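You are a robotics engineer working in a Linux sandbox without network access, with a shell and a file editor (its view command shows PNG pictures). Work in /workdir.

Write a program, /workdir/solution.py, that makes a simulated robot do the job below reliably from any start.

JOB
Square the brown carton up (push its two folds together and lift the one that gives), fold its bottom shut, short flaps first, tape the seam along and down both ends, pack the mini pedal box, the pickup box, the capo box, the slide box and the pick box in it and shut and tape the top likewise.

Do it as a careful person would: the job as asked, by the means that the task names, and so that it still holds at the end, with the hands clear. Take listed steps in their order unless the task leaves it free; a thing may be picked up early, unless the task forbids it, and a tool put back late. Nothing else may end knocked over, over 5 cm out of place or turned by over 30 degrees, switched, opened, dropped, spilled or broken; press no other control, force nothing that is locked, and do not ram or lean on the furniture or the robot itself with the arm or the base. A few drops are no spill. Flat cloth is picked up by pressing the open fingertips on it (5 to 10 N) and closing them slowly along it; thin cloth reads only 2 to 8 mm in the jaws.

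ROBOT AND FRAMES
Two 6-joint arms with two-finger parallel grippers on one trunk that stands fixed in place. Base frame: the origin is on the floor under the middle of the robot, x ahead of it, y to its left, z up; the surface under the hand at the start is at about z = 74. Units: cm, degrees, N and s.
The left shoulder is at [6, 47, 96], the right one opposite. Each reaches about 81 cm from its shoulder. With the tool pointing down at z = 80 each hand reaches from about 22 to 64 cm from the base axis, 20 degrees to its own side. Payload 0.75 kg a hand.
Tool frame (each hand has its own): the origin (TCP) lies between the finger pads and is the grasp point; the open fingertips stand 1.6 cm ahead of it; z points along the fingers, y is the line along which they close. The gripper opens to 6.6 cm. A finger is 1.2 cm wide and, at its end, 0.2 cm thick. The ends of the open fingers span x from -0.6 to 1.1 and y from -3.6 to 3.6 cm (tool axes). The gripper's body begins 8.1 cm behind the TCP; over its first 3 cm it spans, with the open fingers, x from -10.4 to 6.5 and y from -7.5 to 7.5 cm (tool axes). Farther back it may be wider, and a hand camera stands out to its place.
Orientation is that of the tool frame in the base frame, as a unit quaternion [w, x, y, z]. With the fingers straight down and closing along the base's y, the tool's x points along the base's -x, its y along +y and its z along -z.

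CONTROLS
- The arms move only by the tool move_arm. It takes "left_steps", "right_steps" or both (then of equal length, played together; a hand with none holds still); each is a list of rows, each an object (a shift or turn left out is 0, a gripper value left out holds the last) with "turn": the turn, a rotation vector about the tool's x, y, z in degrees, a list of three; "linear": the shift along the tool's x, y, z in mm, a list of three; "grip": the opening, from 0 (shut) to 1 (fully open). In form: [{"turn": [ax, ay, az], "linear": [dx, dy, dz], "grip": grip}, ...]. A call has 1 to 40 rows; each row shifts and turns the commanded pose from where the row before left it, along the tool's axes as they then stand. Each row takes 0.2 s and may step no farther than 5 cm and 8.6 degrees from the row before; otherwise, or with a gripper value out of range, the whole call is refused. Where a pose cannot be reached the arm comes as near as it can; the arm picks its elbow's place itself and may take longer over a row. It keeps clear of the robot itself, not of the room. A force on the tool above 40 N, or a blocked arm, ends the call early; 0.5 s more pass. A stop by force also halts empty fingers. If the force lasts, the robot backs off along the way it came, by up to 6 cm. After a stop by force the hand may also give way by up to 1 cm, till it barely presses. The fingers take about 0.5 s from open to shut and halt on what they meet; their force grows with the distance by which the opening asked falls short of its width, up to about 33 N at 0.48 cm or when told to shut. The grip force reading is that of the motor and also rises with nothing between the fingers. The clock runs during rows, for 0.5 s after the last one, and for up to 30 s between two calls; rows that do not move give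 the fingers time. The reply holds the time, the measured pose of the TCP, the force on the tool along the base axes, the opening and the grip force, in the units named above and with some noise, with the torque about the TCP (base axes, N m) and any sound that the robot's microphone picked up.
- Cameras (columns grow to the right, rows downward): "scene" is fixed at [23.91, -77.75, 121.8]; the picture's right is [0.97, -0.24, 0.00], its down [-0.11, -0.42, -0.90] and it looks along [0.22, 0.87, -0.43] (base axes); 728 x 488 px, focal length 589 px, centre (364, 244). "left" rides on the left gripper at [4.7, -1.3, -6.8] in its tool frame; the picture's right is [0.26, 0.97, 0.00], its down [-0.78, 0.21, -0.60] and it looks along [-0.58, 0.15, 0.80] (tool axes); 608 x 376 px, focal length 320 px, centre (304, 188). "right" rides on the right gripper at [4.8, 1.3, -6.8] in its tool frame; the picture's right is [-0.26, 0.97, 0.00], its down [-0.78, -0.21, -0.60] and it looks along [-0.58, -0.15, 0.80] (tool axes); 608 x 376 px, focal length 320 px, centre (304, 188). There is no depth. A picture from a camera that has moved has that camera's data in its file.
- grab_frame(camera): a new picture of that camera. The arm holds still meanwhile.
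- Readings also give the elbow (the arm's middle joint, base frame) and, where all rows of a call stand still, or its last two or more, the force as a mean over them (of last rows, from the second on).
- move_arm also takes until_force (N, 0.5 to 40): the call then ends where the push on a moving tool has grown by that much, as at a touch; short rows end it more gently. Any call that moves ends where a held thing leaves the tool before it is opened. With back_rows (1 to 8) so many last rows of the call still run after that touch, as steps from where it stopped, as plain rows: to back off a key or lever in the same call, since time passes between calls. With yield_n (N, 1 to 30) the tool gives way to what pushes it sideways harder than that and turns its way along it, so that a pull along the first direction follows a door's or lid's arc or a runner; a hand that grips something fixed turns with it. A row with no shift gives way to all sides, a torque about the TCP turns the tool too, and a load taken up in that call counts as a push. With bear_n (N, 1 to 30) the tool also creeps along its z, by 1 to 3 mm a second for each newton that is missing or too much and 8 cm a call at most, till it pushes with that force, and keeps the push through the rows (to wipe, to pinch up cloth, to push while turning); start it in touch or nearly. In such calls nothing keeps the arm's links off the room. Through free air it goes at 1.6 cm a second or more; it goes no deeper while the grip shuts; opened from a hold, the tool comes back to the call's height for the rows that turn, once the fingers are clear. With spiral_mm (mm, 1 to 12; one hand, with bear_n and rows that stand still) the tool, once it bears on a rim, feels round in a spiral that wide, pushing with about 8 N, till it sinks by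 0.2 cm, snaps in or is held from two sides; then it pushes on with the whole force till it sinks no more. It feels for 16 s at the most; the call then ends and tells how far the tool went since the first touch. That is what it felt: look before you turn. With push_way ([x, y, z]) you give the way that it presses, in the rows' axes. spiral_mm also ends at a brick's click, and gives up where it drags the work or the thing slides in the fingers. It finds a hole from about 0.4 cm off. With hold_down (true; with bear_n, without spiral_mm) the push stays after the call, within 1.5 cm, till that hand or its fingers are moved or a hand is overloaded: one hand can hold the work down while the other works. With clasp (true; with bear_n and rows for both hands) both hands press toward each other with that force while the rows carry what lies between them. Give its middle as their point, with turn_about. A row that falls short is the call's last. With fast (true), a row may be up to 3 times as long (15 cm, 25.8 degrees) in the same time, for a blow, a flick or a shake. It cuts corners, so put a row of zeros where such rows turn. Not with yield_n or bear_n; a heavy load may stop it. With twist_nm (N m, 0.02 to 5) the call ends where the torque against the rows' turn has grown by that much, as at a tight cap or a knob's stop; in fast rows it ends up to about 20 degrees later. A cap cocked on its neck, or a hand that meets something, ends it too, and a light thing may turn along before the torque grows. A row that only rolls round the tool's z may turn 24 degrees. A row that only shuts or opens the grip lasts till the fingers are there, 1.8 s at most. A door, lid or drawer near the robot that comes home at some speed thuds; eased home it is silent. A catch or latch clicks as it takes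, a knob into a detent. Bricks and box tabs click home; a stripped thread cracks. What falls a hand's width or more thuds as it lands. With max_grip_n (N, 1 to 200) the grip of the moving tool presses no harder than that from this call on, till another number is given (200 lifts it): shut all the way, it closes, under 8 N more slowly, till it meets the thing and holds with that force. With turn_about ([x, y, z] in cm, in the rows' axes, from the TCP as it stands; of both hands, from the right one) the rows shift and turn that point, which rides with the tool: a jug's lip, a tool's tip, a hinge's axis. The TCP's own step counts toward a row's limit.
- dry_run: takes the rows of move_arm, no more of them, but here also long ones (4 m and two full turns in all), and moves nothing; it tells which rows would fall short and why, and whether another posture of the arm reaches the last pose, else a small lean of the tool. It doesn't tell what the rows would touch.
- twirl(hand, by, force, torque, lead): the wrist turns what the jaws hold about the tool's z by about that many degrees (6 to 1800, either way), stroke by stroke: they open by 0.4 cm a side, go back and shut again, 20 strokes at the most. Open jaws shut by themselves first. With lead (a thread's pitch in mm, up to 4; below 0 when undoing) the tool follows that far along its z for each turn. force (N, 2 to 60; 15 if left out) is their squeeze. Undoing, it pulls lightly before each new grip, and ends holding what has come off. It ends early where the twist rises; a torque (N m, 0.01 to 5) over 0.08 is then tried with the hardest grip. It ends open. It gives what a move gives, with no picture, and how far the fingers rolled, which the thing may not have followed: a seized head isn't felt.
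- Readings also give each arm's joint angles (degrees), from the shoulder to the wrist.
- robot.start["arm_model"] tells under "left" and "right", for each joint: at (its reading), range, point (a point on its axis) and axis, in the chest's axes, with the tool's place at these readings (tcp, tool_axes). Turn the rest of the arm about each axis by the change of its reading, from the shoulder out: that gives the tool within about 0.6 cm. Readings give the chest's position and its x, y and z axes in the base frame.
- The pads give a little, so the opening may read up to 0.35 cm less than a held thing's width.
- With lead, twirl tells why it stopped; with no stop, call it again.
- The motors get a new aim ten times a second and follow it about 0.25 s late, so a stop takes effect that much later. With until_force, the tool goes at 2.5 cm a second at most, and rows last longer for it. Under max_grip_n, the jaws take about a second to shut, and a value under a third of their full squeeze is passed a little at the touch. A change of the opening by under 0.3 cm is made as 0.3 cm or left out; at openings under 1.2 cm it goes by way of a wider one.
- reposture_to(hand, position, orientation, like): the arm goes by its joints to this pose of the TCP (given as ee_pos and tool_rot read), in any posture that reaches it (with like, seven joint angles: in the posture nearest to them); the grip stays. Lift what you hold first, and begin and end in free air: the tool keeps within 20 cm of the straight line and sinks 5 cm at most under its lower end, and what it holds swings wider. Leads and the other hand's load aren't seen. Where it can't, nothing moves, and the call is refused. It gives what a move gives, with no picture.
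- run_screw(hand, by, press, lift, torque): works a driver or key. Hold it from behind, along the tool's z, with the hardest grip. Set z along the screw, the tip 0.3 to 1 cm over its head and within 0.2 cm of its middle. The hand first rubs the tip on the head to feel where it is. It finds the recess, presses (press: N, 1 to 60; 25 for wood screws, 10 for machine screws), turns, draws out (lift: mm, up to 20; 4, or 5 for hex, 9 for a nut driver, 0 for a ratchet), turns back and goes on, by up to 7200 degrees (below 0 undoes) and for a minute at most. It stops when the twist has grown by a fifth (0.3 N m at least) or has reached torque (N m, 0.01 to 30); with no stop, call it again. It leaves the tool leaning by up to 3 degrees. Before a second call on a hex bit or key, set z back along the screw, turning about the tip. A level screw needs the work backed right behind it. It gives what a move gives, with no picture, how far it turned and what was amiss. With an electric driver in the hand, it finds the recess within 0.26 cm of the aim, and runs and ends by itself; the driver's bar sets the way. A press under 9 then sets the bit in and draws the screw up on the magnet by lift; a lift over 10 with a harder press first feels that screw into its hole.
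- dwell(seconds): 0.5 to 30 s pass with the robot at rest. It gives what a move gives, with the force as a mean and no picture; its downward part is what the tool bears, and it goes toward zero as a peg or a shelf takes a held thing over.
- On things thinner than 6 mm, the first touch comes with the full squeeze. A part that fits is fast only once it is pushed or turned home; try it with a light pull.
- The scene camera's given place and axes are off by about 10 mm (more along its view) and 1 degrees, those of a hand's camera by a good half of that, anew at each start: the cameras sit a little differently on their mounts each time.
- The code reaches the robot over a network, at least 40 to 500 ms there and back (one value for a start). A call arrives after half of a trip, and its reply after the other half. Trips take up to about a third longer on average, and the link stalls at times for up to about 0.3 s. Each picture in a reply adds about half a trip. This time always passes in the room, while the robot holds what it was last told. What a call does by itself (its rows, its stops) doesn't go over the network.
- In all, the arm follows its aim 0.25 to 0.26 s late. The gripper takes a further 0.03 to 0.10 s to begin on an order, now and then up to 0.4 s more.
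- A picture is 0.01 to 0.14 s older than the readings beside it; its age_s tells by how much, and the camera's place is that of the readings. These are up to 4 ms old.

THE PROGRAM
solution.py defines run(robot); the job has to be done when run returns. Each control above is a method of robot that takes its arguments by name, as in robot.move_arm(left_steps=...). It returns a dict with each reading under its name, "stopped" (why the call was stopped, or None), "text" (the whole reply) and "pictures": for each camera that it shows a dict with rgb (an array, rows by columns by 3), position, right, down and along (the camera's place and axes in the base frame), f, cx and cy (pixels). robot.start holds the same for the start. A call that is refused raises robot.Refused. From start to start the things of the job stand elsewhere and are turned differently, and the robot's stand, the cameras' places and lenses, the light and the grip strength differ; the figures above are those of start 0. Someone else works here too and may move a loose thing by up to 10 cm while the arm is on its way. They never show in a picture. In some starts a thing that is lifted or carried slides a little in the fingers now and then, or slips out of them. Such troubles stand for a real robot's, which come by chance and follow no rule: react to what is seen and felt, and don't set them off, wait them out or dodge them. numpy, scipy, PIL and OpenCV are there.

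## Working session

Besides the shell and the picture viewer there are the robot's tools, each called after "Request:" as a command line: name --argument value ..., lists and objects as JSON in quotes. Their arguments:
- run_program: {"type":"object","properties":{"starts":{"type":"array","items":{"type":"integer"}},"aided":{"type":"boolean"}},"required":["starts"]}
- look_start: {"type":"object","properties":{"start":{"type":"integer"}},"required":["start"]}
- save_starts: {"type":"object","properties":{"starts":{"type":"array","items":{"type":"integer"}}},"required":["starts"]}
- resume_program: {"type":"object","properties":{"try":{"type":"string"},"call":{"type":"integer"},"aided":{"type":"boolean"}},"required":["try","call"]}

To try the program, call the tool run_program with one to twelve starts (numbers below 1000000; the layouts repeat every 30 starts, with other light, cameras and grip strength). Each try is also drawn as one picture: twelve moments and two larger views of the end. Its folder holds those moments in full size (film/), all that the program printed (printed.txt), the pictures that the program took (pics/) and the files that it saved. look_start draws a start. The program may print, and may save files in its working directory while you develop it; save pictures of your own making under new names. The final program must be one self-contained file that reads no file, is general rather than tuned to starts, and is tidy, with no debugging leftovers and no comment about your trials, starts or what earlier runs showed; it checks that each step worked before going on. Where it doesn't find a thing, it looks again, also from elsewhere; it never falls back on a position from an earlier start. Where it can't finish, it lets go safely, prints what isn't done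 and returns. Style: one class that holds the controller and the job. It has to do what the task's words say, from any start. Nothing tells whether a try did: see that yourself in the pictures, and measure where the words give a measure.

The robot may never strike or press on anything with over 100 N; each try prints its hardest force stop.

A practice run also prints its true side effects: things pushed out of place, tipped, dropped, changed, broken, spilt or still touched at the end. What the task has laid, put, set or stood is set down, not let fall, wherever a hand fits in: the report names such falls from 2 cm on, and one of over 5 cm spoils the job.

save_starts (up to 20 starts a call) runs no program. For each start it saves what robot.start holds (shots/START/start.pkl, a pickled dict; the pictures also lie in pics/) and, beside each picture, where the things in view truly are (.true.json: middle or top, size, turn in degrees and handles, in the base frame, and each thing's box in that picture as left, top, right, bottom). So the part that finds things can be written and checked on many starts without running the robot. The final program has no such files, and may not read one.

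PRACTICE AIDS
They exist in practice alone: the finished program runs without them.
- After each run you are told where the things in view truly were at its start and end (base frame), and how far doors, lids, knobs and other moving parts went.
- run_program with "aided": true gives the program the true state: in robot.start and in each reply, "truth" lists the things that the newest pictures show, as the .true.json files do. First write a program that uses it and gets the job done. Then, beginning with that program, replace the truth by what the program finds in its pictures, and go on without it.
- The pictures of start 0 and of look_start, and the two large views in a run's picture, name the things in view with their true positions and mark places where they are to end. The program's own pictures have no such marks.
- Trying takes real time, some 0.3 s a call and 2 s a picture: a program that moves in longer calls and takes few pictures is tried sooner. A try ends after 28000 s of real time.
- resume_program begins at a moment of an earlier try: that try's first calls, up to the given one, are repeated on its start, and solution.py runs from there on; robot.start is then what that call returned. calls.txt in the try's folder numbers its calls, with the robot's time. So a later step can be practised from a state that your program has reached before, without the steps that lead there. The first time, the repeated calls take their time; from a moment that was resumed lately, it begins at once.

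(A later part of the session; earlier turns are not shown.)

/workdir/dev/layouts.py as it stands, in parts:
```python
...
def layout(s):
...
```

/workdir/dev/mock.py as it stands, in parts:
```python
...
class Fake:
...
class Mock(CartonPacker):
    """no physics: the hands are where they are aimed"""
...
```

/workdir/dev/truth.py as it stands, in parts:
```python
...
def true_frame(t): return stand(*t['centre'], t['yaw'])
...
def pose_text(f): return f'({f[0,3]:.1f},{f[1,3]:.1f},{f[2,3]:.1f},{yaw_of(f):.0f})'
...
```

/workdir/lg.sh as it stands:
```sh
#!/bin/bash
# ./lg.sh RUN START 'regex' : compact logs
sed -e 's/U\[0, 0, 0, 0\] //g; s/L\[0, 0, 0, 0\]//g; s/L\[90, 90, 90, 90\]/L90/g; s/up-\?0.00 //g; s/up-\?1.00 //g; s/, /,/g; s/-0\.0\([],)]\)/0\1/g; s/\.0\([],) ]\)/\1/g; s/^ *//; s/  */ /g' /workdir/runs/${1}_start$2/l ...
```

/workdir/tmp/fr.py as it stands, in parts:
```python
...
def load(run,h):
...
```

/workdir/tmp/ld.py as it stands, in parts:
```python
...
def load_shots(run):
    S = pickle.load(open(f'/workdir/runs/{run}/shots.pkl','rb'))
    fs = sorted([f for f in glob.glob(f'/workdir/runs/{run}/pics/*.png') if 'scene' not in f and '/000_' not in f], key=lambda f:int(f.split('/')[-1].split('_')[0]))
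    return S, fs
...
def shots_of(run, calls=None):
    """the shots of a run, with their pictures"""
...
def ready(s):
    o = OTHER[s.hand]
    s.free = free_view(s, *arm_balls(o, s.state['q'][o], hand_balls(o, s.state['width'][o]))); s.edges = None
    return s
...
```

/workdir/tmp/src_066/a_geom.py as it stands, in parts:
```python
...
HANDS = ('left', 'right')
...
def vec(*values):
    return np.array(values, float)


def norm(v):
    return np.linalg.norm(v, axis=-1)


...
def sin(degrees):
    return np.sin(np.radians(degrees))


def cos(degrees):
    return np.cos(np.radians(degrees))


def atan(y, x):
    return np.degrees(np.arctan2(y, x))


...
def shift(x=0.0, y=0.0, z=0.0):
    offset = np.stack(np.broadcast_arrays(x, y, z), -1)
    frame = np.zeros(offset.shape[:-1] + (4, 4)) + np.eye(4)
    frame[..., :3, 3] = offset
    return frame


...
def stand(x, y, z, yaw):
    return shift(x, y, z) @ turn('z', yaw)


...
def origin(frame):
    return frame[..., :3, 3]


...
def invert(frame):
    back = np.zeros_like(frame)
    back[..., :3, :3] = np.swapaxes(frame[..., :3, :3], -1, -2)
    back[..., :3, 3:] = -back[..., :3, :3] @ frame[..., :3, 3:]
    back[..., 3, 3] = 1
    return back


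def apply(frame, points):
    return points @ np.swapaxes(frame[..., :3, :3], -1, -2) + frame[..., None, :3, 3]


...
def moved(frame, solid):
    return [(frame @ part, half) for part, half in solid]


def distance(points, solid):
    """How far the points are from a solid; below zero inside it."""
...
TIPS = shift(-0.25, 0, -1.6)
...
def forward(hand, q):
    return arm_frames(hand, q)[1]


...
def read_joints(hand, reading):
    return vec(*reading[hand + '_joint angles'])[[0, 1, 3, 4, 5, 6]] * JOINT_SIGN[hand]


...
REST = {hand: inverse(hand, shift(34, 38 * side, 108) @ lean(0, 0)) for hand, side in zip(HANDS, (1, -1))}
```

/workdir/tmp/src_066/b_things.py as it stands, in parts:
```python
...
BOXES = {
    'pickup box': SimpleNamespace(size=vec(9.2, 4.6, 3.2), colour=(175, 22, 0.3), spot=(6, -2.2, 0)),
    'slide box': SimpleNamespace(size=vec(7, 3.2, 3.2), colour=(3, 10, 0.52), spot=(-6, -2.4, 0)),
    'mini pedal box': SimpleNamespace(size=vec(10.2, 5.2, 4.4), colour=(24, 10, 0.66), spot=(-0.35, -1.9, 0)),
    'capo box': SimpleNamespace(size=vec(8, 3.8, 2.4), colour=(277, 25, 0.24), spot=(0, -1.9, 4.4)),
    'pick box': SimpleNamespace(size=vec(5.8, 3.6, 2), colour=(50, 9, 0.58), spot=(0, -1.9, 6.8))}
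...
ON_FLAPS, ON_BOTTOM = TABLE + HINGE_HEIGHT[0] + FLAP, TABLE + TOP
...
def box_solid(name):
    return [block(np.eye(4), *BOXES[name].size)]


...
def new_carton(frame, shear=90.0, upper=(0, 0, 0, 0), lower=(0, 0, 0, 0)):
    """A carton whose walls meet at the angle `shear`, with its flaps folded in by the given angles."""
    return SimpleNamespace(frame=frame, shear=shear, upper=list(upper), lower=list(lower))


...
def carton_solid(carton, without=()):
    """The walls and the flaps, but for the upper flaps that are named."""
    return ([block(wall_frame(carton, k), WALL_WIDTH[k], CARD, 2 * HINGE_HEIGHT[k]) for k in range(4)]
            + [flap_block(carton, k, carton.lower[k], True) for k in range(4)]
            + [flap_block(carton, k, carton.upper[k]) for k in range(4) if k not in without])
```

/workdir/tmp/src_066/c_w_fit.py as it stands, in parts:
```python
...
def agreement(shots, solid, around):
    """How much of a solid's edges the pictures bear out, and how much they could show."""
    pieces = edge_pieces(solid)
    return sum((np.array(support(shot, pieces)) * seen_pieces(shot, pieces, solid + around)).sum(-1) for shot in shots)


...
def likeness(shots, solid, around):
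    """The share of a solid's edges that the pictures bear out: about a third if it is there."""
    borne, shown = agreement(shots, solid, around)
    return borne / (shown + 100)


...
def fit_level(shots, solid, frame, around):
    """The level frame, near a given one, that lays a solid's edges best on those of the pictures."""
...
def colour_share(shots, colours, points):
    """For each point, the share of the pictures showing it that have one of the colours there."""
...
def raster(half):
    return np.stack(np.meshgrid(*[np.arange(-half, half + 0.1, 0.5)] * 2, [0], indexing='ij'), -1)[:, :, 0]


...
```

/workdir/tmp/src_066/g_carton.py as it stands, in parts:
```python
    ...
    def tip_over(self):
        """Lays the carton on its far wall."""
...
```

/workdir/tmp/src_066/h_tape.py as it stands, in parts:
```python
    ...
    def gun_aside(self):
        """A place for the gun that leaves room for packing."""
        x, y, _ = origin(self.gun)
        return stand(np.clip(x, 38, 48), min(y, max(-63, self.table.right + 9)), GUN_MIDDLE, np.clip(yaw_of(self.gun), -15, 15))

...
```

View /workdir/tmp/s.png

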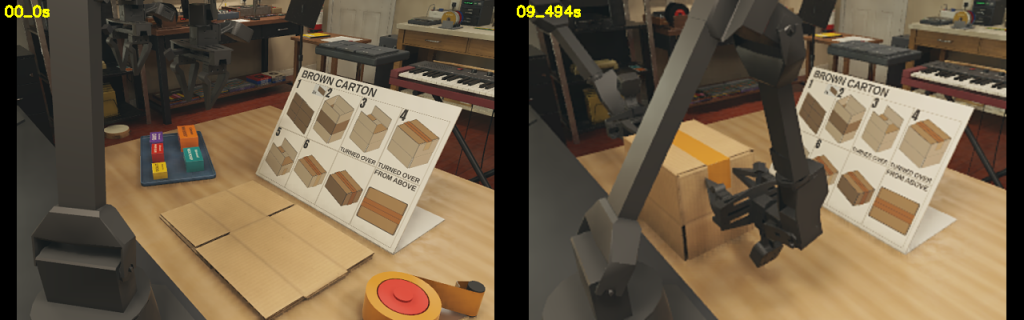

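```bash
cd /workdir && cat dev/mock.py; cat dev/layouts.py | head -30
```

```text
import sys
for f in ('src/a_geom','src/b_things','src/c_vision','src/c_w_fit'): exec(compile(open(f'/workdir/{f}.py').read(),f,'exec'))
import glob
exec(compile(''.join(open(f).read() for f in sorted(glob.glob('/workdir/src/[d-y]_*.py'))),'cls','exec'))
for f in ('dev/truth','dev/layouts'): exec(compile(open(f'/workdir/{f}.py').read(),f,'exec'))
import time, traceback
np.set_printoptions(precision=1, suppress=True, linewidth=200)
FROM = ([x[2:] for x in sys.argv if x.startswith('f=')] + [''])[0]
class Fake:
    Refused = RuntimeError
    def __init__(s, n):
        s.start = pickle.load(open(f'/workdir/shots/{n}/start.pkl', 'rb')); s.time = 0
class Mock(CartonPacker):
    """no physics: the hands are where they are aimed"""
    def joints(s, hand): return s.aim[hand] if hasattr(s, 'aim') else read_joints(hand, s.reading)
    def play(s, tracks, openings=None, rest=0, free=False, **feel):
        if (openings or {}).get(s.holder): s.holder = s.load = None
        s.opening.update(openings or {}); s.robot.time += .2 * (max([len(t) for t in tracks.values()], default=0) + rest) + .8
        for h, t in tracks.items(): s.aim[h] = t[-1]
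    def wait(s, t): s.robot.time += t
    def width(s, hand): return 2
    def picture(s, hand): return SimpleNamespace(camera=s.tool(hand) @ s.mount[hand])
    def note(s, *a): pass
    def open_folds(s, *a):
        s.reading = {'right_finger_force': 2}; super().open_folds(*a); return True
    def tool(s, h): return s.aimed(h)
    def command_for(s, *a): return None
    def behind(s, h): return 0
    def look_at_carton(s): s.look_at(origin(s.carton.frame), HANDS)
    def look_at_gun(s): s.look_at(origin(s.gun), ('right',), span=36, slants=(10, 25))
    def look_at_box(s, name): s.look_at(origin(s.boxes[name]), ('left' if s.boxes[name][1, 3] > -8 else 'right',), span=34, slants=(0, 12, 25))
    def look_at_tape(s, end): s.taped.add(end)
    def check_carton(s, *a): pass
    check_box = check_carton
    def roll_over(s, normal, *points): s.roll(*points)
    def holds(s, hand, w): return True
    def weigh(s, moves, **o):
        b = super().weigh(moves, **o); b.moves, b.o = moves, o; s.last.append(b); return b
    def explain(s, b):
        o = dict(b.o); o.pop('mind_other', 0); touch, skip = o.pop('touch', ()), o.pop('skip', ()); S = {k: v for k, v in {**s.solids(), **o}.items() if k not in skip}; out = []; Q = {}; B = {}
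        for h, m in b.moves.items():
            P = b.poses[h](*m.course); P = P.reshape(-1, 4, 4); q = Q[h] = inverse(h, P); B[h] = s.balls(h, m.opening); c, r = arm_balls(h, q, B[h])
            sl = [slack(h, P[i:i + 1]) for i in range(len(P))]; i = np.argmin(sl); L = [(sl[i], f'slack@{i}{q[i].round().astype(int).tolist()}'.replace(' ', ''))]
            for k, v in S.items():
                f = TIP_BALLS * (k in touch); d = distance(c[:, f:], v) - r[f:]; i, n = np.unravel_index(d.argmin(), d.shape); L.append((d.min(), f'{k}@{i}b{n + f}'))
            out += [f'{h[0]}:{t}={v:.1f}' for v, t in sorted(L)[:3] if v < 1]
        for h in HANDS: Q.setdefault(h, s.aim[h]); B.setdefault(h, s.balls(h))
        g = np.ravel(s.apart(Q, B)); return ' {' + ' '.join(out) + (f' apart@{g.argmin()}={g.min():.1f}' if g.min() < 1 else '') + '}'
    def plan(s, purpose, *v, **o):
        s.last = []
        try: return super().plan(purpose, *v, **o)
        finally:
            b = max(s.last, key=lambda x: x.score)
            if purpose != 'look' or b.room < .1: s.rooms.append(f'{s.step}:{b.room:.1f}' + (str([[round(float(np.ravel(a)[0]), 1) for a in [y for x in p.args for y in (x.args if isinstance(x, partial) else [x])] if not callable(a) and np.size(a) == 1] for p in b.poses.values()]).replace(' ', '').replace('.0', '') if s.verbose else '') + (s.explain(b) if b.room < (.6 if s.verbose else .1) else ''))
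shows_colour = lambda *a: True
find_grip = lambda *a: gun_grip(GUN_DROOP)
exec([x for x in open('/workdir/dev/harness.py').read().split('\n\n') if 'def short' in x][0].split("def log(*a): print(*a, file=open('log.txt', 'a'))")[1])
def trial(n, verbose=False, until=None, cls=Mock):
    j = cls(Fake(n)); w = layout(n); j.rooms = []; j.last = []; j.verbose = verbose; t0 = time.time()
    for k in ('carton', 'gun', 'tray', 'leaflet', 'boxes'): setattr(j, k, getattr(w, k))
    j.table = SimpleNamespace(near=w.table[0], right=w.gun[1, 3] - 32)
    j.aim = {h: vec(*q) for h, q in zip(HANDS, SURVEY[-1])}; end = 'ok'
    try:
        for aim, reached, action, look in j.steps():
            j.step = name = short(aim); k = 0
            while not reached():
                action(); look(); k += 1
                if name in ('stand', 'square', 'turn', 'tow'): j.rooms.append(pose_text(j.carton.frame))
                if k > 6: raise Trouble('loops')
            if k > {'square': 2, 'turn': 3, 'pickup': 3}.get(name, 2 if aim.startswith('pack') else 1): end += f' {name}x{k}'
            if name == until: break
    except Trouble as e: end = f'TROUBLE {j.step}: {e} {[x.lineno for x in traceback.extract_tb(e.__traceback__)][1:]}'
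    R = j.rooms[max([0] + [i for i, r in enumerate(j.rooms) if r.startswith(FROM)][:1]):]
    if not verbose: R = [r for r in R if r[0] != '(' and ('{' in r and end != 'ok' and r is R[-1] or .1 <= float(r.split(':')[1].split()[0]) < .45 and not r.startswith('tape'))]
    print(n, end, f'{j.robot.time:.0f}s cpu{time.time() - t0:.0f}', *R, flush=True); return j
if __name__ == '__main__':
    a = sys.argv[1:]; v = '-v' in a; until = [x[2:] for x in a if x.startswith('u=')]
    for n in [int(x) for x in a if x.isdigit()] or range(30): trial(n, v, until[0] if until else None)
import json, glob, os, pickle
EDGE=[24.5,25,21,22,23,19,19,23,15,17,17,22,19,15,21,24,14,18,14,24,25,14,21,14,19,20,19,24,20,18]
FOOT=[61,62,61,60,60,57,56,59,51,54,54,61,56,52,60,63,51,57,52,64,63,51,58,51,57,56,57,62,58,57]
def layout_truth(s):
    L = [json.load(open(f))['things'] for k in (s, s + 30, s + 60) for f in glob.glob(f'/workdir/shots/{k}/pics/*.true.json')]
    for f in glob.glob('/workdir/runs/*/survey.pkl'):
        if int(f.split('start')[1].split('/')[0]) % 30 == s:
            g = f.replace('survey.pkl', 'survey_truth.json')
            if not os.path.exists(g): json.dump(pickle.load(open(f, 'rb'))['truth'], open(g, 'w'))
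    for f in glob.glob('/workdir/runs/*/survey_truth.json'):
        if int(f.split('start')[1].split('/')[0]) % 30 == s: L += json.load(open(f))
    return merge_truth(L)
def fake_gun(c, s):
    P = outline(GUN_HEAD + GUN_HANDLE); S = carton_solid(c)
    for y in np.arange(-25, -90, -.5):
        g = stand(FOOT[s] - 15, y, GUN_MIDDLE, s * 7 % 30 - 15)
        if distance(apply(g, P), S).min() > 1 + s * 3 % 7 and y < c.frame[1, 3] - 15: return g
def layout(s):
    T = layout_truth(s); w = SimpleNamespace(); c = true_carton(T)
    g = ground_of(c); w.carton = lying_carton(stand(g[0, 3], g[1, 3], TABLE, yaw_of(g)), 2); g = ground_of(w.carton)
    w.boxes = {k: true_frame(T[k]) for k in BOXES if k in T}
    P = np.array([origin(f) for f in w.boxes.values()]); y = yaw_of(list(w.boxes.values())[0])
    w.tray = true_tray(T['blue order tray']) if 'blue order tray' in T else stand(*P.mean(0)[:2], TABLE, y)
    w.leaflet = true_leaflet(T['carton leaflet']) if 'carton leaflet' in T else stand(FOOT[s], -13, TABLE, 0)
    w.gun = true_frame(T['red tape gun']) if 'red tape gun' in T else fake_gun(w.carton, s)
    w.table = (EDGE[s], 100, -85, 55); w.known = [k for k in ('blue order tray', 'carton leaflet', 'red tape gun') if k in T]
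    return w
```

```bash
cd /workdir && cat > tmp/q3.py <<'E'
import sys; sys.argv=['x']
exec(open('/workdir/dev/mock.py').read().split("if __name__")[0])
def setup(n):
    j = Mock(Fake(n)); w = layout(n); j.rooms = []; j.last = []; j.verbose = False; j.step='t'
    for k in ('carton', 'gun', 'tray', 'leaflet', 'boxes'): setattr(j, k, getattr(w, k))
    j.table = SimpleNamespace(near=w.table[0], right=w.gun[1, 3] - 32); j.aim=dict(REST); j.gun=j.gun_aside()
    return j
if __name__=='__main__':
  for n in (12,):
    j=setup(n); j.tray=None; j.boxes={}
    for yaw in (-80,-90,-100):
      print('yaw',yaw)
      for x in (30,32,34,36,38,40):
        out=[]
        for y in (-8,-12,-16,-20,-24):
            j.carton=new_carton(stand(x,y,ON_FLAPS,yaw),upper=[90]*4); j.rooms=[]; j.aim=dict(REST)
            try: j.tip_over(); out.append(j.rooms[0][2:])
            except Trouble as e: out.append(j.rooms[0][2:60] if j.rooms else str(e))
        print(x,*out,sep=' | ')
E
OMP_NUM_THREADS=1 python3 tmp/q3.py
```

```text
yaw -80
30 | -0.2 {l:slack@1[-58,33,135,-158,76,176]=-0.2 l:platform@1b | -0.0 {l:slack@1[-62,35,128,-161,71,175]=-0.0 l:platform@1b | 0.1 | 0.2 | 0.3
32 | 0.1 {l:slack@1[-55,34,133,-154,75,174]=0.1 l:platform@1b34 | 0.3 | 0.5 | 0.5 | 0.5
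34 | 0.4 | 0.6 | 0.8 | 1.0 | 1.0
36 | 0.7 | 1.0 | 1.2 | 1.4 | 1.6
38 | 1.1 | 1.4 | 1.6 | 1.8 | 2.1
40 | 1.6 | 1.8 | 2.1 | 2.1 | 2.3
yaw -90
30 | -1.0 {l:platform@1b34=0.8 r:slack@1[17,31,148,107,87,-180] | -20.0 {l:platform@1b34=0.8 r:slack@6[3,17,144,92,88,174]=0 | -20.0 {l:platform@1b34=0.8 r:slack@6[-3,17,144,86,90,174]= | -1.0 {l:platform@1b34=0.8 r:slack@1[-16,31,148,73,87,-180] | -0.6 {l:platform@1b34=0.8 r:slack@1[-26,31,145,64,88,-177]
32 | -0.3 {r:slack@1[15,32,145,105,86,-176]=-0.3} | -0.6 {r:slack@1[5,31,146,95,87,-177]=-0.6} | -0.6 {r:slack@1[-5,31,146,85,87,-177]=-0.6} | -0.4 {r:slack@1[-15,32,145,75,88,-176]=-0.4} | 0.0 {r:slack@1[-24,32,142,66,90,-174]=0.0}
34 | 0.3 | 0.1 | 0.1 | 0.3 | 0.6
36 | 1.0 | 0.8 | 0.8 | 0.9 | 1.2
38 | 1.6 | 1.4 | 1.4 | 1.6 | 1.8
40 | 2.2 | 2.1 | 2.1 | 2.2 | 2.1
yaw -100
30 | -19.7 {r:platform@1b34=-1.7 r:slack@4[19,19,156,116,87,-17 | -19.5 {r:platform@1b34=-1.1 r:slack@4[8,17,157,105,86,-172 | -19.4 {r:platform@1b34=-1.1 r:slack@3[-3,21,160,96,87,172] | -19.5 {r:platform@1b34=-1.1 r:slack@3[-16,21,159,83,87,172 | -19.6 {r:platform@1b34=-1.7 r:slack@3[-27,24,156,72,89,172
32 | -19.8 {r:platform@1b34=-0.4 r:slack@4[17,20,153,115,87,173 | -19.6 {r:platform@1b34=-1.3 r:slack@4[8,20,154,106,88,-172 | -19.6 {r:platform@1b34=-1.3 r:slack@4[-2,20,155,96,89,-172 | -19.6 {r:platform@1b34=-1.3 r:slack@3[-14,24,156,85,90,173 | -19.9 {r:platform@1b26=-1.4 r:slack@6[-14,17,148,82,92,-17
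34 | -19.9 {r:slack@5[13,18,148,110,85,174]=0.1 r:platform@1b26 | -19.9 {r:slack@5[6,18,149,103,87,174]=0.1 r:platform@1b26= | -19.9 {r:slack@5[-2,18,149,95,89,174]=0.1 r:platform@1b26= | -20.0 {r:slack@5[-9,18,149,88,90,174]=0.0 r:platform@1b26= | -20.1 {r:slack@7[-11,17,142,83,91,-175]=-0.1}
36 | -0.8 {r:slack@1[20,31,147,120,86,-178]=-0.8} | -20.0 {r:slack@6[4,17,144,99,86,174]=0.0} | -20.0 {r:slack@6[-2,17,144,93,88,174]=0.0} | -1.0 {r:slack@1[-13,31,148,87,87,-180]=-1.0} | -0.6 {r:slack@1[-23,31,146,77,88,-177]=-0.6}
38 | -0.2 {r:slack@1[18,32,143,118,85,-175]=-0.2} | -0.4 {r:slack@1[8,31,145,108,86,-177]=-0.4} | -0.5 {r:slack@1[-2,31,145,98,87,-177]=-0.5} | -0.3 {r:slack@1[-12,32,144,88,87,-176]=-0.3} | 0.1 {r:slack@1[-21,32,142,78,88,-174]=0.1}
40 | 0.4 | 0.2 | 0.2 | 0.4 | 0.7
```

```bash
cd /workdir && cat > tmp/q4.py <<'E'
exec(open('/workdir/tmp/q3.py').read().split("if __name__=='__main__':\n  for")[0])
for n in (12,21):
    j=setup(n); j.tray=None; j.boxes={}; print(n, pose_text(j.leaflet))
    for yaw in (-50,-60,-70,-80):
      print('yaw',yaw)
      for x in (30,33,36,39):
        out=[]
        for y in (-10,-16,-22):
            j.carton=new_carton(stand(x,y,ON_FLAPS,yaw),upper=[90]*4); j.rooms=[]; j.aim=dict(REST)
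            try: j.tip_over(); out.append(j.rooms[0][2:])
            except Trouble as e: out.append(re.sub(r'\[.*?\]','',j.rooms[0][2:])[:40] if j.rooms else str(e))
        print(x,*out,sep=' | ')
E
OMP_NUM_THREADS=1 python3 tmp/q4.py
```

```text
12 (58.4,-31.0,74.0,0)
yaw -50
30 | -20.1 {l:platform@1b50=-3.7 l:slack@6=-0 | -20.2 {l:platform@1b34=-5.0 l:slack@8=-0 | -19.9 {l:platform@1b34=-4.4 l:slack@8=0.
33 | -20.5 {l:platform@1b34=-5.0 l:slack@6=-0 | -20.3 {l:platform@1b34=-5.0 l:slack@6=-0 | -20.0 {l:platform@1b34=-5.0 l:slack@6=-0
36 | -20.1 {l:platform@1b50=-1.5 l:slack@6=-0 | -20.7 {l:platform@1b50=-2.4 l:slack@6=-0 | -20.2 {l:platform@1b26=-3.4 l:slack@6=-0
39 | -20.2 {l:platform@1b26=-2.0 l:slack@5=-0 | -20.1 {l:platform@1b34=-1.1 l:slack@6=-0 | -20.6 {l:slack@6=-0.6 l:platform@1b52=-0
yaw -60
30 | -20.7 {l:platform@1b50=-3.5 l:slack@5=-0 | -20.5 {l:platform@1b34=-5.0 l:slack@5=-0 | -20.2 {l:platform@1b34=-4.2 l:slack@5=-0
33 | -20.4 {l:platform@1b26=-3.4 l:slack@7=-0 | -20.7 {l:platform@1b34=-3.4 l:slack@7=-0 | -20.7 {l:platform@1b26=-3.4 l:slack@5=-0
36 | -20.8 {l:slack@4=-0.8 l:platform@1b52=-0 | -20.4 {l:platform@1b26=-2.6 l:slack@4=-0 | -20.7 {l:platform@1b26=-2.7 l:slack@7=-0
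39 | -20.7 {l:platform@1b54=-1.2 l:slack@3=-0 | -20.7 {l:slack@4=-0.7 l:platform@1b54=-0 | -20.7 {l:platform@1b54=-1.3 l:slack@7=-0
yaw -70
30 | -20.7 {l:platform@1b34=-3.7 l:slack@1=-0 | -21.0 {l:platform@1b26=-3.4 l:slack@3=-1 | -20.5 {l:platform@1b34=-1.7 l:slack@3=-0
33 | -0.9 {l:slack@1=-0.9 l:platform@1b53=-0. | -21.1 {l:platform@1b26=-2.8 l:slack@1=-1 | -20.9 {l:slack@3=-0.9 l:platform@1b53=-0
36 | -0.5 {l:slack@1=-0.5 l:platform@1b34=0.5 | -0.7 {l:slack@1=-0.7 l:platform@1b34=0.5 | -1.0 {l:slack@1=-1.0 l:platform@1b54=-0.
39 | -0.1 {l:slack@1=-0.1} | -0.2 {l:slack@1=-0.2} | -0.4 {l:slack@1=-0.4}
yaw -80
30 | -0.1 {l:slack@1=-0.1 l:platform@1b21=0.3 | 0.1 | 0.3
33 | 0.3 | 0.6 | 0.6
36 | 0.9 | 1.2 | 1.5
39 | 1.5 | 1.8 | 2.0
21 (52.1,-11.1,74.0,2)
yaw -50
30 | -20.1 {l:platform@1b50=-3.7 l:slack@6=-0 | -20.2 {l:platform@1b34=-5.0 l:slack@8=-0 | -19.9 {l:platform@1b34=-4.4 l:slack@8=0.
33 | -20.5 {l:platform@1b34=-5.0 l:slack@6=-0 | -20.3 {l:platform@1b34=-5.0 l:slack@6=-0 | -20.0 {l:platform@1b34=-5.0 l:slack@6=-0
36 | -20.1 {l:platform@1b50=-1.5 l:slack@6=-0 | -20.7 {l:platform@1b50=-2.4 l:slack@6=-0 | -20.2 {l:platform@1b26=-3.4 l:slack@6=-0
39 | -20.2 {l:platform@1b26=-2.0 l:slack@5=-0 | -20.1 {l:platform@1b34=-1.1 l:slack@6=-0 | -20.6 {l:slack@6=-0.6 l:platform@1b52=-0
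yaw -60
30 | -20.7 {l:platform@1b50=-3.5 l:slack@5=-0 | -20.5 {l:platform@1b34=-5.0 l:slack@5=-0 | -20.2 {l:platform@1b34=-4.2 l:slack@5=-0
33 | -20.4 {l:platform@1b26=-3.4 l:slack@7=-0 | -20.7 {l:platform@1b34=-3.4 l:slack@7=-0 | -20.7 {l:platform@1b26=-3.4 l:slack@5=-0
36 | -20.8 {l:slack@4=-0.8 l:platform@1b52=-0 | -20.4 {l:platform@1b26=-2.6 l:slack@4=-0 | -20.7 {l:platform@1b26=-2.7 l:slack@7=-0
39 | -20.7 {l:platform@1b54=-1.2 l:slack@3=-0 | -20.7 {l:slack@4=-0.7 l:platform@1b54=-0 | -20.7 {l:platform@1b54=-1.3 l:slack@7=-0
yaw -70
30 | -20.7 {l:platform@1b34=-3.7 l:slack@1=-0 | -21.0 {l:platform@1b26=-3.4 l:slack@3=-1 | -20.5 {l:platform@1b34=-1.7 l:slack@3=-0
33 | -0.9 {l:slack@1=-0.9 l:platform@1b53=-0. | -21.1 {l:platform@1b26=-2.8 l:slack@1=-1 | -20.9 {l:slack@3=-0.9 l:platform@1b53=-0
36 | -0.5 {l:slack@1=-0.5 l:platform@1b34=0.5 | -0.7 {l:slack@1=-0.7 l:platform@1b34=0.5 | -1.0 {l:slack@1=-1.0 l:platform@1b54=-0.
39 | -0.1 {l:slack@1=-0.1} | -0.2 {l:slack@1=-0.2} | -0.4 {l:slack@1=-0.4}
yaw -80
30 | -0.1 {l:slack@1=-0.1 l:platform@1b21=0.3 | 0.1 | 0.3
33 | 0.3 | 0.6 | 0.6
36 | 0.9 | 1.2 | 1.5
39 | 1.5 | 1.8 | 2.0
```

```bash
cd /workdir && for s in 42 60 33 50 44; do echo == $s; ./lg.sh 066 $s 'turn (see|carried|check|WITH)|cells' | cut -c1-130 | head -12; done
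```

```text
== 42
170 tape cells ###############| e [-0.2,0,0.2] [0,0.1,0.1] F [1,-2,-5] [-18,0,-6] 
174 turn check [753 753 541 508] [2505 2505 2738 2358] [0 0 1 1] (-0.3,-0.1,0,-0) 
178 turn carried e [0.9,0.5,-0.1] [0.3,-0.2,-0.2] F [-4,14,4] [-7,-7,4] (32.1,-14.3,87.3,-88) sh90 U[90,93,90,93] L[0,0,1,0] 
183 turn see (31.8,-14.4,87.1,-88) sh90 U[90,90,90,90] like 0.26 TRUE (32.2,-14.3,87.2,-88) sh90 U[90,93,90,93] L[0,0,1,0] 
186 turn check [542 542 418 369] [1664 1664 1831 1540] [0 0 1 1] (-0.4,-0.1,0,-0) 
190 turn carried e [0.6,0.1,0.2] [0.4,-0.3,0.2] F [-4,16,5] [-5,-8,6] (32.6,-16.4,87.2,-88) sh90 U[90,92,90,92] 
195 turn see (32.2,-16.6,87.1,-88) sh90 U[90,90,90,90] like 0.26 TRUE (32.5,-16.4,87.1,-88) sh90 U[90,92,90,92] L[0,0,1,0] 
198 turn check [540 540 540 387] [1630 1630 1630 1462] [0 0 0 1] (-0.3,-0.1,0,0) 
202 turn carried e [0.5,0.2,0] [0.3,-0.2,0.1] F [-4,13,5] [4,-8,-2] (32.7,-16.4,87.1,-88) sh90 U[90,92,90,91] 
207 turn see (32.3,-16.6,87.1,-89) sh90 U[90,90,90,90] like 0.25 TRUE (32.6,-16.4,87.1,-88) sh90 U[90,92,90,91] L[0,0,1,0] 
210 turn check [531 531 429 350] [1607 1607 1785 1381] [0 0 1 1] (-0.3,-0.2,0,-1) 
214 turn carried e [0.5,0.2,-0.1] [0.4,-0.3,0.2] F [-4,16,5] [1,-12,1] (32.8,-16.5,87.1,-89) sh90 U[90,92,90,91] 
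== 60
167 tape cells ###############| e [0,0.1,-0.1] [0,-0.1,0] F [8,-13,5] [1,0,-7] 
171 turn check [687 687 685 499] [2265 2265 2261 2253] [0 0 0 1] (-0.7,0,0,-0) 
175 turn carried e [0.6,0.6,0] [0.2,-0.3,-0.2] F [9,-4,-2] [-7,-6,4] (40.9,-14.6,87.2,-89) sh90 U[90,94,90,94] L[0,0,1,0] 
180 turn see (40.2,-14.6,87.1,-89) sh90 U[90,90,90,90] like 0.25 TRUE (40.8,-14.6,87.1,-89) sh90 U[90,94,90,94] L[0,0,1,0] 
183 turn check [292 292 284 292] [1048 1048 1119 1145] [0 0 1 1] (-0.6,0,0,0) 
187 turn carried e [0.8,0.6,-0.2] [0.7,-0.7,0.2] F [-8,19,10] [-7,-13,10] (38.5,-14.2,82.4,-90) sh90 U[90,93,90,93] L[0,0,1,0] 
192 turn see (37.9,-14.2,82.4,-90) sh90 L90 like 0.33 TRUE (38.5,-14.2,82.4,-90) sh90 U[1,0,0,0] L[90,93,90,93] 
195 turn check [166 138 109 124] [769 435 510 502] [0 1 1 1] (-0.7,0,0,0) 
205 turn see (36.1,-25.8,79.2,12) sh90 U[0,-1,3,0] L90 like 0.29 TRUE (36.8,-25.9,79.2,12) sh90 U[1,0,0,0] L[90,91,90,91] 
491 tape2 cells ############# | e [0,0.2,-0.2] [-0.2,0,0] F [6,-14,3] [2,0,-6] 
494 tape2 cells ###############| e [-0.1,-0.3,0.2] [0,-0.1,0.1] F [2,-12,1] [-14,1,-4] 
== 33
177 tape cells ###############| e [0.1,0.1,0] [-0.1,-0.2,0] F [7,-14,6] [1,0,-7] 
181 turn check [753 753 502 453] [2165 2165 1744 2363] [0 0 1 1] (-0.3,-0.7,0,-1) 
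185 turn carried e [0.7,0.6,-0.1] [0.1,-0.4,-0.2] F [7,-1,-3] [-7,-5,6] (43.1,-13.5,87.1,-91) sh92 U[90,91,90,90] L[1,0,0,0] 
190 turn see (42.7,-14.4,87.1,-92) sh92 U[90,90,90,90] like 0.27 TRUE (43,-13.5,87.1,-91) sh92 U[90,91,90,90] L[1,0,0,0] 
193 turn check [367 367 369 367] [1137 1137 1347 1137] [0 0 1 0] (-0.3,-0.9,0,-1) 
197 turn carried e [0.8,0.8,-0.6] [0.7,-0.6,0.5] F [-10,20,7] [-7,-13,9] (38.1,-13.3,82.6,-88) sh92 U[90,90,90,90] L[0,0,1,0] 
202 turn see (37.7,-14,82.4,-89) sh88 L90 like 0.32 TRUE (37.9,-13.2,82.4,-88) sh88 U[1,0,0,0] L90 
205 turn check [224 131 142 150] [1063 520 1441 444] [0 1 1 1] (-0.2,-0.8,0,-1) 
215 turn see (37,-26,79.2,12) sh88 U[0,0,1,0] L90 like 0.30 TRUE (38,-23.2,79.5,16) up0.98 sh88 U[1,0,1,0] L90 
511 tape2 cells ###########..##| e [0.1,0.1,0.3] [0,-0.1,0.1] F [1,1,-7] [0,-1,-7] 
514 tape2 cells ###############| e [0,0.1,-0.2] [0.2,0.1,0] F [-1,-3,4] [-15,1,-3] 
== 50
170 tape cells ###############| e [0,0.3,0.1] [0.2,-0.1,-0.2] F [7,-13,6] [2,-1,-6] 
174 turn check [728 728 604 482] [2211 2211 2391 2279] [0 0 1 1] (-0.1,0,0,-0) 
178 turn carried e [0.9,0.8,-0.1] [0.4,-0.2,-0.1] F [9,-2,-1] [-9,-8,7] (39.8,-13.5,87.1,-89) sh90 U[90,92,90,92] L[0,0,1,0] 
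183 turn see (39.7,-13.5,87.1,-89) sh90 U[90,90,90,90] like 0.27 TRUE (39.8,-13.6,87.1,-89) sh90 U[90,92,90,92] L[0,0,1,0] 
186 turn check [333 333 312 296] [1068 1068 1055 1161] [0 0 0 1] (-0.1,0.1,0,-0) 
190 turn carried e [1.1,0.8,-0.4] [0.5,-0.6,0.2] F [-9,20,6] [-8,-12,9] (38.1,-17,82.4,-90) sh90 U[90,92,90,91] L[0,0,1,0] 
195 turn see (37.9,-17,82.4,-89) sh90 L90 like 0.34 TRUE (38,-17,82.4,-90) sh90 U[1,0,0,0] L[90,92,90,91] 
198 turn check [135 112 145 155] [740 806 840 781] [0 0 1 1] (-0.1,0.1,0,0) 
208 turn see (36.7,-25.9,79.2,12) sh91 U[1,-1,1,0] L90 like 0.31 TRUE (36.8,-26,79.2,12) sh90 U[1,0,0,0] L90 
495 tape2 cells ##############| e [0.1,0.1,0] [0,-0.1,0.2] F [9,-19,7] [0,0,-6] 
498 tape2 cells ##############| e [-0.1,-0.1,0] [0.2,-0.1,0] F [2,-14,1] [-18,-5,-8] 
501 tape2 cells ###############| e [-0.1,0,0.1] [-0.1,0.2,0] F [-11,10,-5] [16,0,2] 
== 44
161 tape cells ###############| e [-0.1,0,0.2] [0.1,-0.2,0.2] F [6,-14,6] [0,0,-6] 
165 turn check [814 814 565 590] [2369 2369 2342 2499] [0 0 1 1] (-0.7,0.1,0,-0) 
169 turn carried e [0.7,0.5,-0.1] [0.2,-0.3,-0.2] F [-7,16,2] [-7,-5,6] (42.5,-15.7,87.2,-92) sh90 U[90,93,90,93] 
174 turn see (39.4,-15.4,87.1,-92) sh90 U[90,90,90,90] like 0.18 TRUE (42.5,-15.7,87.1,-92) sh90 U[90,93,90,93] L[0,0,1,0] 
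174 turn see (41.9,-15.5,79.2,-92) sh91 U[0,0,-1,0] L90 like 0.17 TRUE (42.5,-15.7,87.1,-92) sh90 U[90,93,90,93] L[0,0,1,0] 
174 turn see (45.4,-0.5,82.4,-3) sh93 L90 like 0.09 TRUE (42.5,-15.7,87.1,-92) sh90 U[1,0,0,0] L[90,93,90,93] 
174 turn see (41.7,-15.5,87.1,-92) sh90 U[90,90,90,90] like 0.26 TRUE (42.5,-15.7,87.1,-92) sh90 U[90,93,90,93] L[0,0,1,0] 
177 turn check [327 327 269 280] [1131 1131 985 1268] [0 0 1 1] (-0.7,0.2,0,-0) 
181 turn carried e [0.8,0.7,0] [0.5,-0.6,0.3] F [-7,16,9] [-4,-11,7] (38.4,-14.1,82.4,-91) sh90 U[90,92,90,92] L[0,0,1,0] 
186 turn see (37.7,-14,82.4,-90) sh89 L90 like 0.34 TRUE (38.4,-14.1,82.4,-91) sh90 U[1,0,0,0] L[90,92,90,92] 
189 turn check [202 127 143 110] [ 865 1053 919 972] [0 1 0 1] (-0.7,0.1,0,0) 
199 turn see (36.7,-25.6,79.2,13) sh90 U[1,0,4,0] L90 like 0.29 TRUE (37.3,-25.9,79.2,13) sh90 U[1,0,1,0] L90 
```

```bash
cd /workdir && cat > tmp/q5.py <<'E'
exec(open('/workdir/tmp/ld.py').read())
for n in (42,60,33,50,44):
    S,_=load_shots(f'066_start{n}')
    T=[s for s in S if s.step=='turn'][:4]
    st,moves,err=pickle.load(open(f'/workdir/runs/066_start{n}/moves.pkl','rb'))
    print(n,'from',pose_text(T[0].state['carton'].frame),'planned',pose_text(T[-1].state['carton'].frame),'tray',pose_text(T[0].state['tray']))
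    for c,name,k,o in moves:
        if T[1].call<c<T[1].call+5:
            out=[]
            for h in HANDS:
                t=forward(h,read_joints(h,o)+err[h][:6]); tip=origin(t@invert(TIPS))
                out.append(f'{tip.round(1)} tilt{np.degrees(np.arcsin(-t[2,2])):.0f} yaw{atan(t[1,2],t[0,2]):.0f} w{o[h+"_grip_width"]}')
            print('  ',c,*out)
E
python3 tmp/q5.py
```

```text
42 from (37.4,-13.6,87.1,-37) planned (35.9,-14.4,87.1,-89) tray (47.1,13.2,74.0,66)
   175 [27.6 -6.2 89.8] tilt62 yaw-37 w5.8 [ 47.5 -20.9  89.6] tilt55 yaw143 w5.77
   176 [28.1 -6.8 90. ] tilt61 yaw-38 w5.8 [ 46.9 -20.6  89.5] tilt55 yaw143 w5.77
   177 [30.6 -2.2 89.9] tilt53 yaw-62 w5.8 [ 41.1 -22.7  89.5] tilt27 yaw118 w5.77
   178 [36.1 -2.8 90.1] tilt45 yaw-87 w5.8 [ 36.  -25.6  89.5] tilt-0 yaw92 w5.77
60 from (38.0,-14.6,87.1,-41) planned (38.0,-14.6,87.1,-89) tray (54.0,21.6,74.0,173)
   172 [28.7 -6.5 89.8] tilt55 yaw-41 w5.8 [ 47.3 -22.4  89.5] tilt45 yaw139 w5.78
   173 [29.  -7.2 89.9] tilt55 yaw-41 w5.8 [ 46.8 -22.3  89.6] tilt45 yaw139 w5.78
   174 [33.2 -4.  89.6] tilt50 yaw-64 w5.8 [ 42.7 -25.1  89.4] tilt22 yaw116 w5.78
   175 [37.9 -2.9 90.2] tilt45 yaw-88 w5.8 [ 38.1 -25.8  89.4] tilt0 yaw91 w5.78
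33 from (38.4,-14.4,87.1,-42) planned (38.4,-14.4,87.1,-90) tray (50.4,24.7,74.0,0)
   182 [29.1 -6.2 89.9] tilt55 yaw-42 w5.8 [ 47.6 -22.5  89.7] tilt45 yaw138 w5.78
   183 [29.4 -6.7 90.1] tilt55 yaw-43 w5.8 [ 47.1 -22.2  89.7] tilt45 yaw138 w5.78
   184 [33.6 -3.7 89.7] tilt50 yaw-66 w5.8 [ 43.  -25.   89.5] tilt23 yaw115 w5.78
   185 [38.6 -2.6 90. ] tilt45 yaw-89 w5.8 [ 38.3 -25.6  89.5] tilt-0 yaw90 w5.78
50 from (38.6,-13.7,87.1,-41) planned (38.6,-13.7,87.1,-89) tray (41.0,21.5,74.0,98)
   175 [29.4 -5.4 89.9] tilt55 yaw-42 w5.81 [ 47.7 -21.8  89.5] tilt45 yaw138 w5.76
   176 [29.7 -6.  89.8] tilt55 yaw-42 w5.81 [ 47.4 -21.4  89.6] tilt45 yaw139 w5.76
   177 [33.9 -3.  89.6] tilt50 yaw-65 w5.81 [ 43.3 -24.2  89.6] tilt23 yaw115 w5.76
   178 [38.8 -1.9 90.1] tilt45 yaw-89 w5.81 [ 38.8 -24.8  89.5] tilt-0 yaw91 w5.76
44 from (37.4,-13.5,87.1,-39) planned (37.4,-15.4,87.1,-91) tray (55.6,22.9,74.0,46)
   166 [28.  -5.6 89.8] tilt55 yaw-39 w5.8 [ 46.8 -21.3  89.5] tilt45 yaw141 w5.78
   167 [28.3 -6.2 90.1] tilt55 yaw-40 w5.8 [ 46.4 -21.   89.4] tilt45 yaw141 w5.78
   168 [32.7 -2.9 89.7] tilt50 yaw-65 w5.8 [ 42.1 -24.   89.4] tilt23 yaw115 w5.78
   169 [37.8 -4.  90.1] tilt45 yaw-91 w5.8 [ 36.9 -26.7  89.4] tilt0 yaw89 w5.78
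```

```bash
cd /workdir && cat > tmp/q6.py <<'E'
exec(open('/workdir/tmp/ld.py').read())
rng=np.random.default_rng(0)
NAME={'pickup':'pickup box','slide':'slide box','pedal':'mini pedal box','capo':'capo box','pick':'pick box'}
R={'near':[], 'far':[]}; W={'near':[], 'far':[]}
for n in (60,33,50,44):
    for s in shots_of(f'066_start{n}',list(NAME)):
        name=NAME[s.step]; T=[t for t in s.truth if t['name']==name]
        if not T or s.state['load']: continue
        f=s.state['boxes'][name]; t=true_frame(T[0])
        if norm(origin(f)-origin(t))>2: continue
        ready(s); around=carton_solid(s.state['carton'])+[p for k,v in s.state['boxes'].items() if k!=name for p in moved(v,box_solid(k))]
        sol=box_solid(name); b,sh=agreement([s],moved(f,sol),around)
        if sh<60: continue
        kind='near' if norm(origin(s.camera)-origin(f))<25 else 'far'
        g=fit_level([s],sol,f,around); inside=raster(16)[distance(raster(16),sol)<=0]+vec(0,0,BOXES[name].size[2]/2)
        l=likeness([s],moved(g,sol),around); c=colour_share([s],[BOXES[name].colour],apply(g,inside)).mean()
        R[kind].append((l,c,sh,n,s.call,norm(origin(g)-origin(f))))
        for k in range(3):
            a=rng.uniform(0,360); d=rng.uniform(3,10); w=shift(d*cos(a),d*sin(a))@f
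            g=fit_level([s],sol,w,around); W[kind].append((likeness([s],moved(g,sol),around),norm(origin(g)-origin(f)),n,s.call))
for k in R:
    A=np.array(R[k]); print(k,len(A),'like',np.percentile(A[:,0],[0,5,25,50,100]),'col',np.percentile(A[:,1],[0,5,25,50,100]))
    print(A[np.argsort(A[:,0])[:6]]); print(A[np.argsort(A[:,1])[:5]])
    B=np.array(W[k]); print('wrong',np.percentile(B[:,0],[50,90,97,100])); print(B[np.argsort(-B[:,0])[:5]])
E
OMP_NUM_THREADS=1 python3 tmp/q6.py
```

```text
near 49 like [0.29 0.34 0.38 0.39 0.45] col [0.06 0.07 0.51 0.87 1.  ]
[[  0.29   0.92 375.38  60.   230.     0.1 ]
 [  0.33   0.74 429.83  33.   240.     0.04]
 [  0.34   0.64 501.02  50.   330.     0.09]
 [  0.34   0.26 436.73  44.   252.     0.05]
 [  0.35   0.98 393.01  60.   329.     0.13]
 [  0.35   0.91 344.26  33.   379.     0.09]]
[[  0.39   0.06 415.46  44.   365.     0.14]
 [  0.38   0.06 415.72  44.   453.     0.11]
 [  0.38   0.06 415.42  44.   420.     0.14]
 [  0.39   0.08 415.04  44.   376.     0.12]
 [  0.38   0.08 414.86  44.   398.     0.14]]
wrong [0.13 0.25 0.28 0.41]
[[  0.41   0.08  44.   305.  ]
 [  0.31   6.57  50.   233.  ]
 [  0.3    2.82  44.   335.  ]
 [  0.3    3.79  50.   300.  ]
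 [  0.29   2.4   44.   237.  ]]
far 66 like [0.22 0.24 0.28 0.31 0.41] col [0.   0.   0.12 0.81 1.  ]
[[  0.22   0.96 276.66  60.   385.     0.35]
 [  0.23   0.65 137.88  50.   296.     0.7 ]
 [  0.23   0.34 352.56  60.   355.     0.18]
 [  0.24   0.58 284.73  50.   388.     0.38]
 [  0.26   0.76 241.26  60.   293.     0.62]
 [  0.26   0.4  274.33  33.   407.     0.28]]
[[  0.35   0.   276.85  33.   389.     0.08]
 [  0.31   0.   269.12  33.   405.     0.2 ]
 [  0.33   0.   279.72  50.   370.     0.15]
 [  0.3    0.   222.65  50.   386.     0.19]
 [  0.35   0.   481.32  60.   307.     0.35]]
wrong [0.12 0.2  0.26 0.37]
[[  0.37   0.37  60.   309.  ]
 [  0.32   0.07  44.   450.  ]
 [  0.32   0.03  44.   439.  ]
 [  0.32   0.05  44.   461.  ]
 [  0.32   0.1   44.   450.  ]]
```

```bash
cd /workdir && sed -e 's/c=colour_share(\[s\],\[BOXES\[name\].colour\]/c=colour_share([s],[BOXES[name].colour[:2]+(0.15,)]/' -e 's/W\[kind\].append((likeness(\[s\],moved(g,sol),around),/W[kind].append((likeness([s],moved(g,sol),around),colour_share([s],[BOXES[name].colour[:2]+(0.15,)],apply(g,inside)).mean(),/' tmp/q6.py > tmp/q7.py; sed -i 's/print(A\[np.argsort(A\[:,0\])\[:6\]\]); print(A\[np.argsort(A\[:,1\])\[:5\]\])/print(A[np.argsort(A[:,1])[:8]])/; s/print(B\[np.argsort(-B\[:,0\])\[:5\]\])/B=B[B[:,2]>1]; print(B[np.argsort(-B[:,0])[:10]])/' tmp/q7.py; OMP_NUM_THREADS=1 python3 tmp/q7.py
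```

```text
near 49 like [0.29 0.34 0.38 0.39 0.45] col [0.73 0.82 0.93 0.96 1.  ]
[[  0.42   0.73 455.78  50.   246.     0.24]
 [  0.38   0.8  427.34  50.   233.     0.09]
 [  0.34   0.82 501.02  50.   330.     0.09]
 [  0.4    0.82 366.33  50.   300.     0.02]
 [  0.38   0.92 415.72  44.   453.     0.11]
 [  0.38   0.92 414.95  44.   431.     0.13]
 [  0.39   0.92 333.48  33.   270.     0.12]
 [  0.43   0.93 448.97  33.   255.     0.13]]
wrong [0.13 0.25 0.28 0.41]
[[  0.31   0.     6.57  50.   233.  ]
 [  0.3    0.7    2.82  44.   335.  ]
 [  0.3    0.58   3.79  50.   300.  ]
 [  0.29   0.8    2.4   44.   237.  ]
 [  0.28   0.04   4.62  60.   230.  ]
 [  0.28   0.61   3.95  60.   312.  ]
 [  0.28   0.     3.89  44.   335.  ]
 [  0.28   0.82   2.13  44.   305.  ]
 [  0.26   0.9    2.18  33.   322.  ]
 [  0.26   0.7    1.46  50.   246.  ]]
far 66 like [0.22 0.24 0.28 0.31 0.41] col [0.1  0.3  0.6  0.99 1.  ]
[[  0.26   0.1  342.37  60.   353.     0.18]
 [  0.32   0.19 349.28  50.   340.     0.35]
 [  0.3    0.23 222.65  50.   386.     0.19]
 [  0.33   0.28 411.6   33.   250.     0.07]
 [  0.35   0.35 276.85  33.   389.     0.08]
 [  0.31   0.37 352.74  60.   339.     0.14]
 [  0.33   0.4  279.72  50.   370.     0.15]
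 [  0.28   0.41 309.17  33.   280.     0.1 ]]
wrong [0.12 0.2  0.26 0.37]
[[  0.27   1.     3.3   33.   333.  ]
 [  0.25   0.     8.72  50.   230.  ]
 [  0.25   1.     1.72  50.   312.  ]
 [  0.24   0.     4.71  33.   405.  ]
 [  0.23   0.     4.66  33.   405.  ]
 [  0.23   0.     4.68  33.   405.  ]
 [  0.23   0.81   1.52  60.   240.  ]
 [  0.22   0.    11.47  50.   342.  ]
 [  0.21   0.     4.3   44.   428.  ]
 [  0.2    1.     2.18  33.   319.  ]]
```

```bash
cd /workdir && cat tmp/t_sv.py; grep -n "tinted\|tints(" src/*.py
```

```text
exec(open('/workdir/tmp/ld.py').read())
exec(compile(''.join(open(f).read() for f in sorted(glob.glob('/workdir/src/[d-y]_*.py'))),'cls','exec'))
import time
class T(CartonPacker):
    def __init__(s, run):
        s.S = [x for x in shots_of(run) if x.step == 'calibrate'][:16]; s.errors = {h: np.zeros(12) for h in HANDS}; s.aim = dict(s.errors); s.aim = {h: np.zeros(6) for h in HANDS}
        s.holder = s.load = s.carton = s.gun = s.tray = s.leaflet = None; s.boxes = {}; s.it = iter(s.S); s.T = merge_truth([x.truth for x in s.S])
    def travel(s, *a, **k): pass
    def picture(s, hand): x = next(s.it); s.place_shot(x); return ready(x)
    def note(s, *a): pass
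    def look_at(s, *a, **k): print('   extra look', a[0]); raise NoRoom('x')
for run in sys.argv[1:]:
    j = T(run); t0 = time.time()
    try: j.survey()
    except Trouble as e: print(e)
    tr = j.T
    print(run, '%.0fs' % (time.time() - t0), j.table, 'leaflet', j.leaflet is not None and pose_text(j.leaflet), 'carton leaflet' in tr and pose_text(true_leaflet(tr['carton leaflet'])), 'tray', j.tray is not None and pose_text(j.tray), pose_text(true_tray(tr['blue order tray'])))
    print('  ', carton_text(j.carton), carton_text(true_carton(tr, j.carton)), pose_text(j.gun), 'red tape gun' in tr and pose_text(true_frame(tr['red tape gun'])))
    print('  ', *[pose_text(f) + pose_text(true_frame(tr[k])) for k, f in j.boxes.items()])
src/c_vision.py:37:def tinted(shot, colour):
src/c_vision.py:148:        shares = np.array([cv2.blur(tinted(shot, kind.colour).astype(np.float32), (13, 13)) for shot in shots])
src/c_w_fit.py:187:def tints(shot, *colours):
src/c_w_fit.py:189:    mask = np.any([tinted(shot, colour) for colour in colours], 0).astype(np.uint8)
src/c_w_fit.py:198:        votes, views = votes + looked_up(tints(shot, *colours), pixels), views + looked_up(shot.free, pixels)
```

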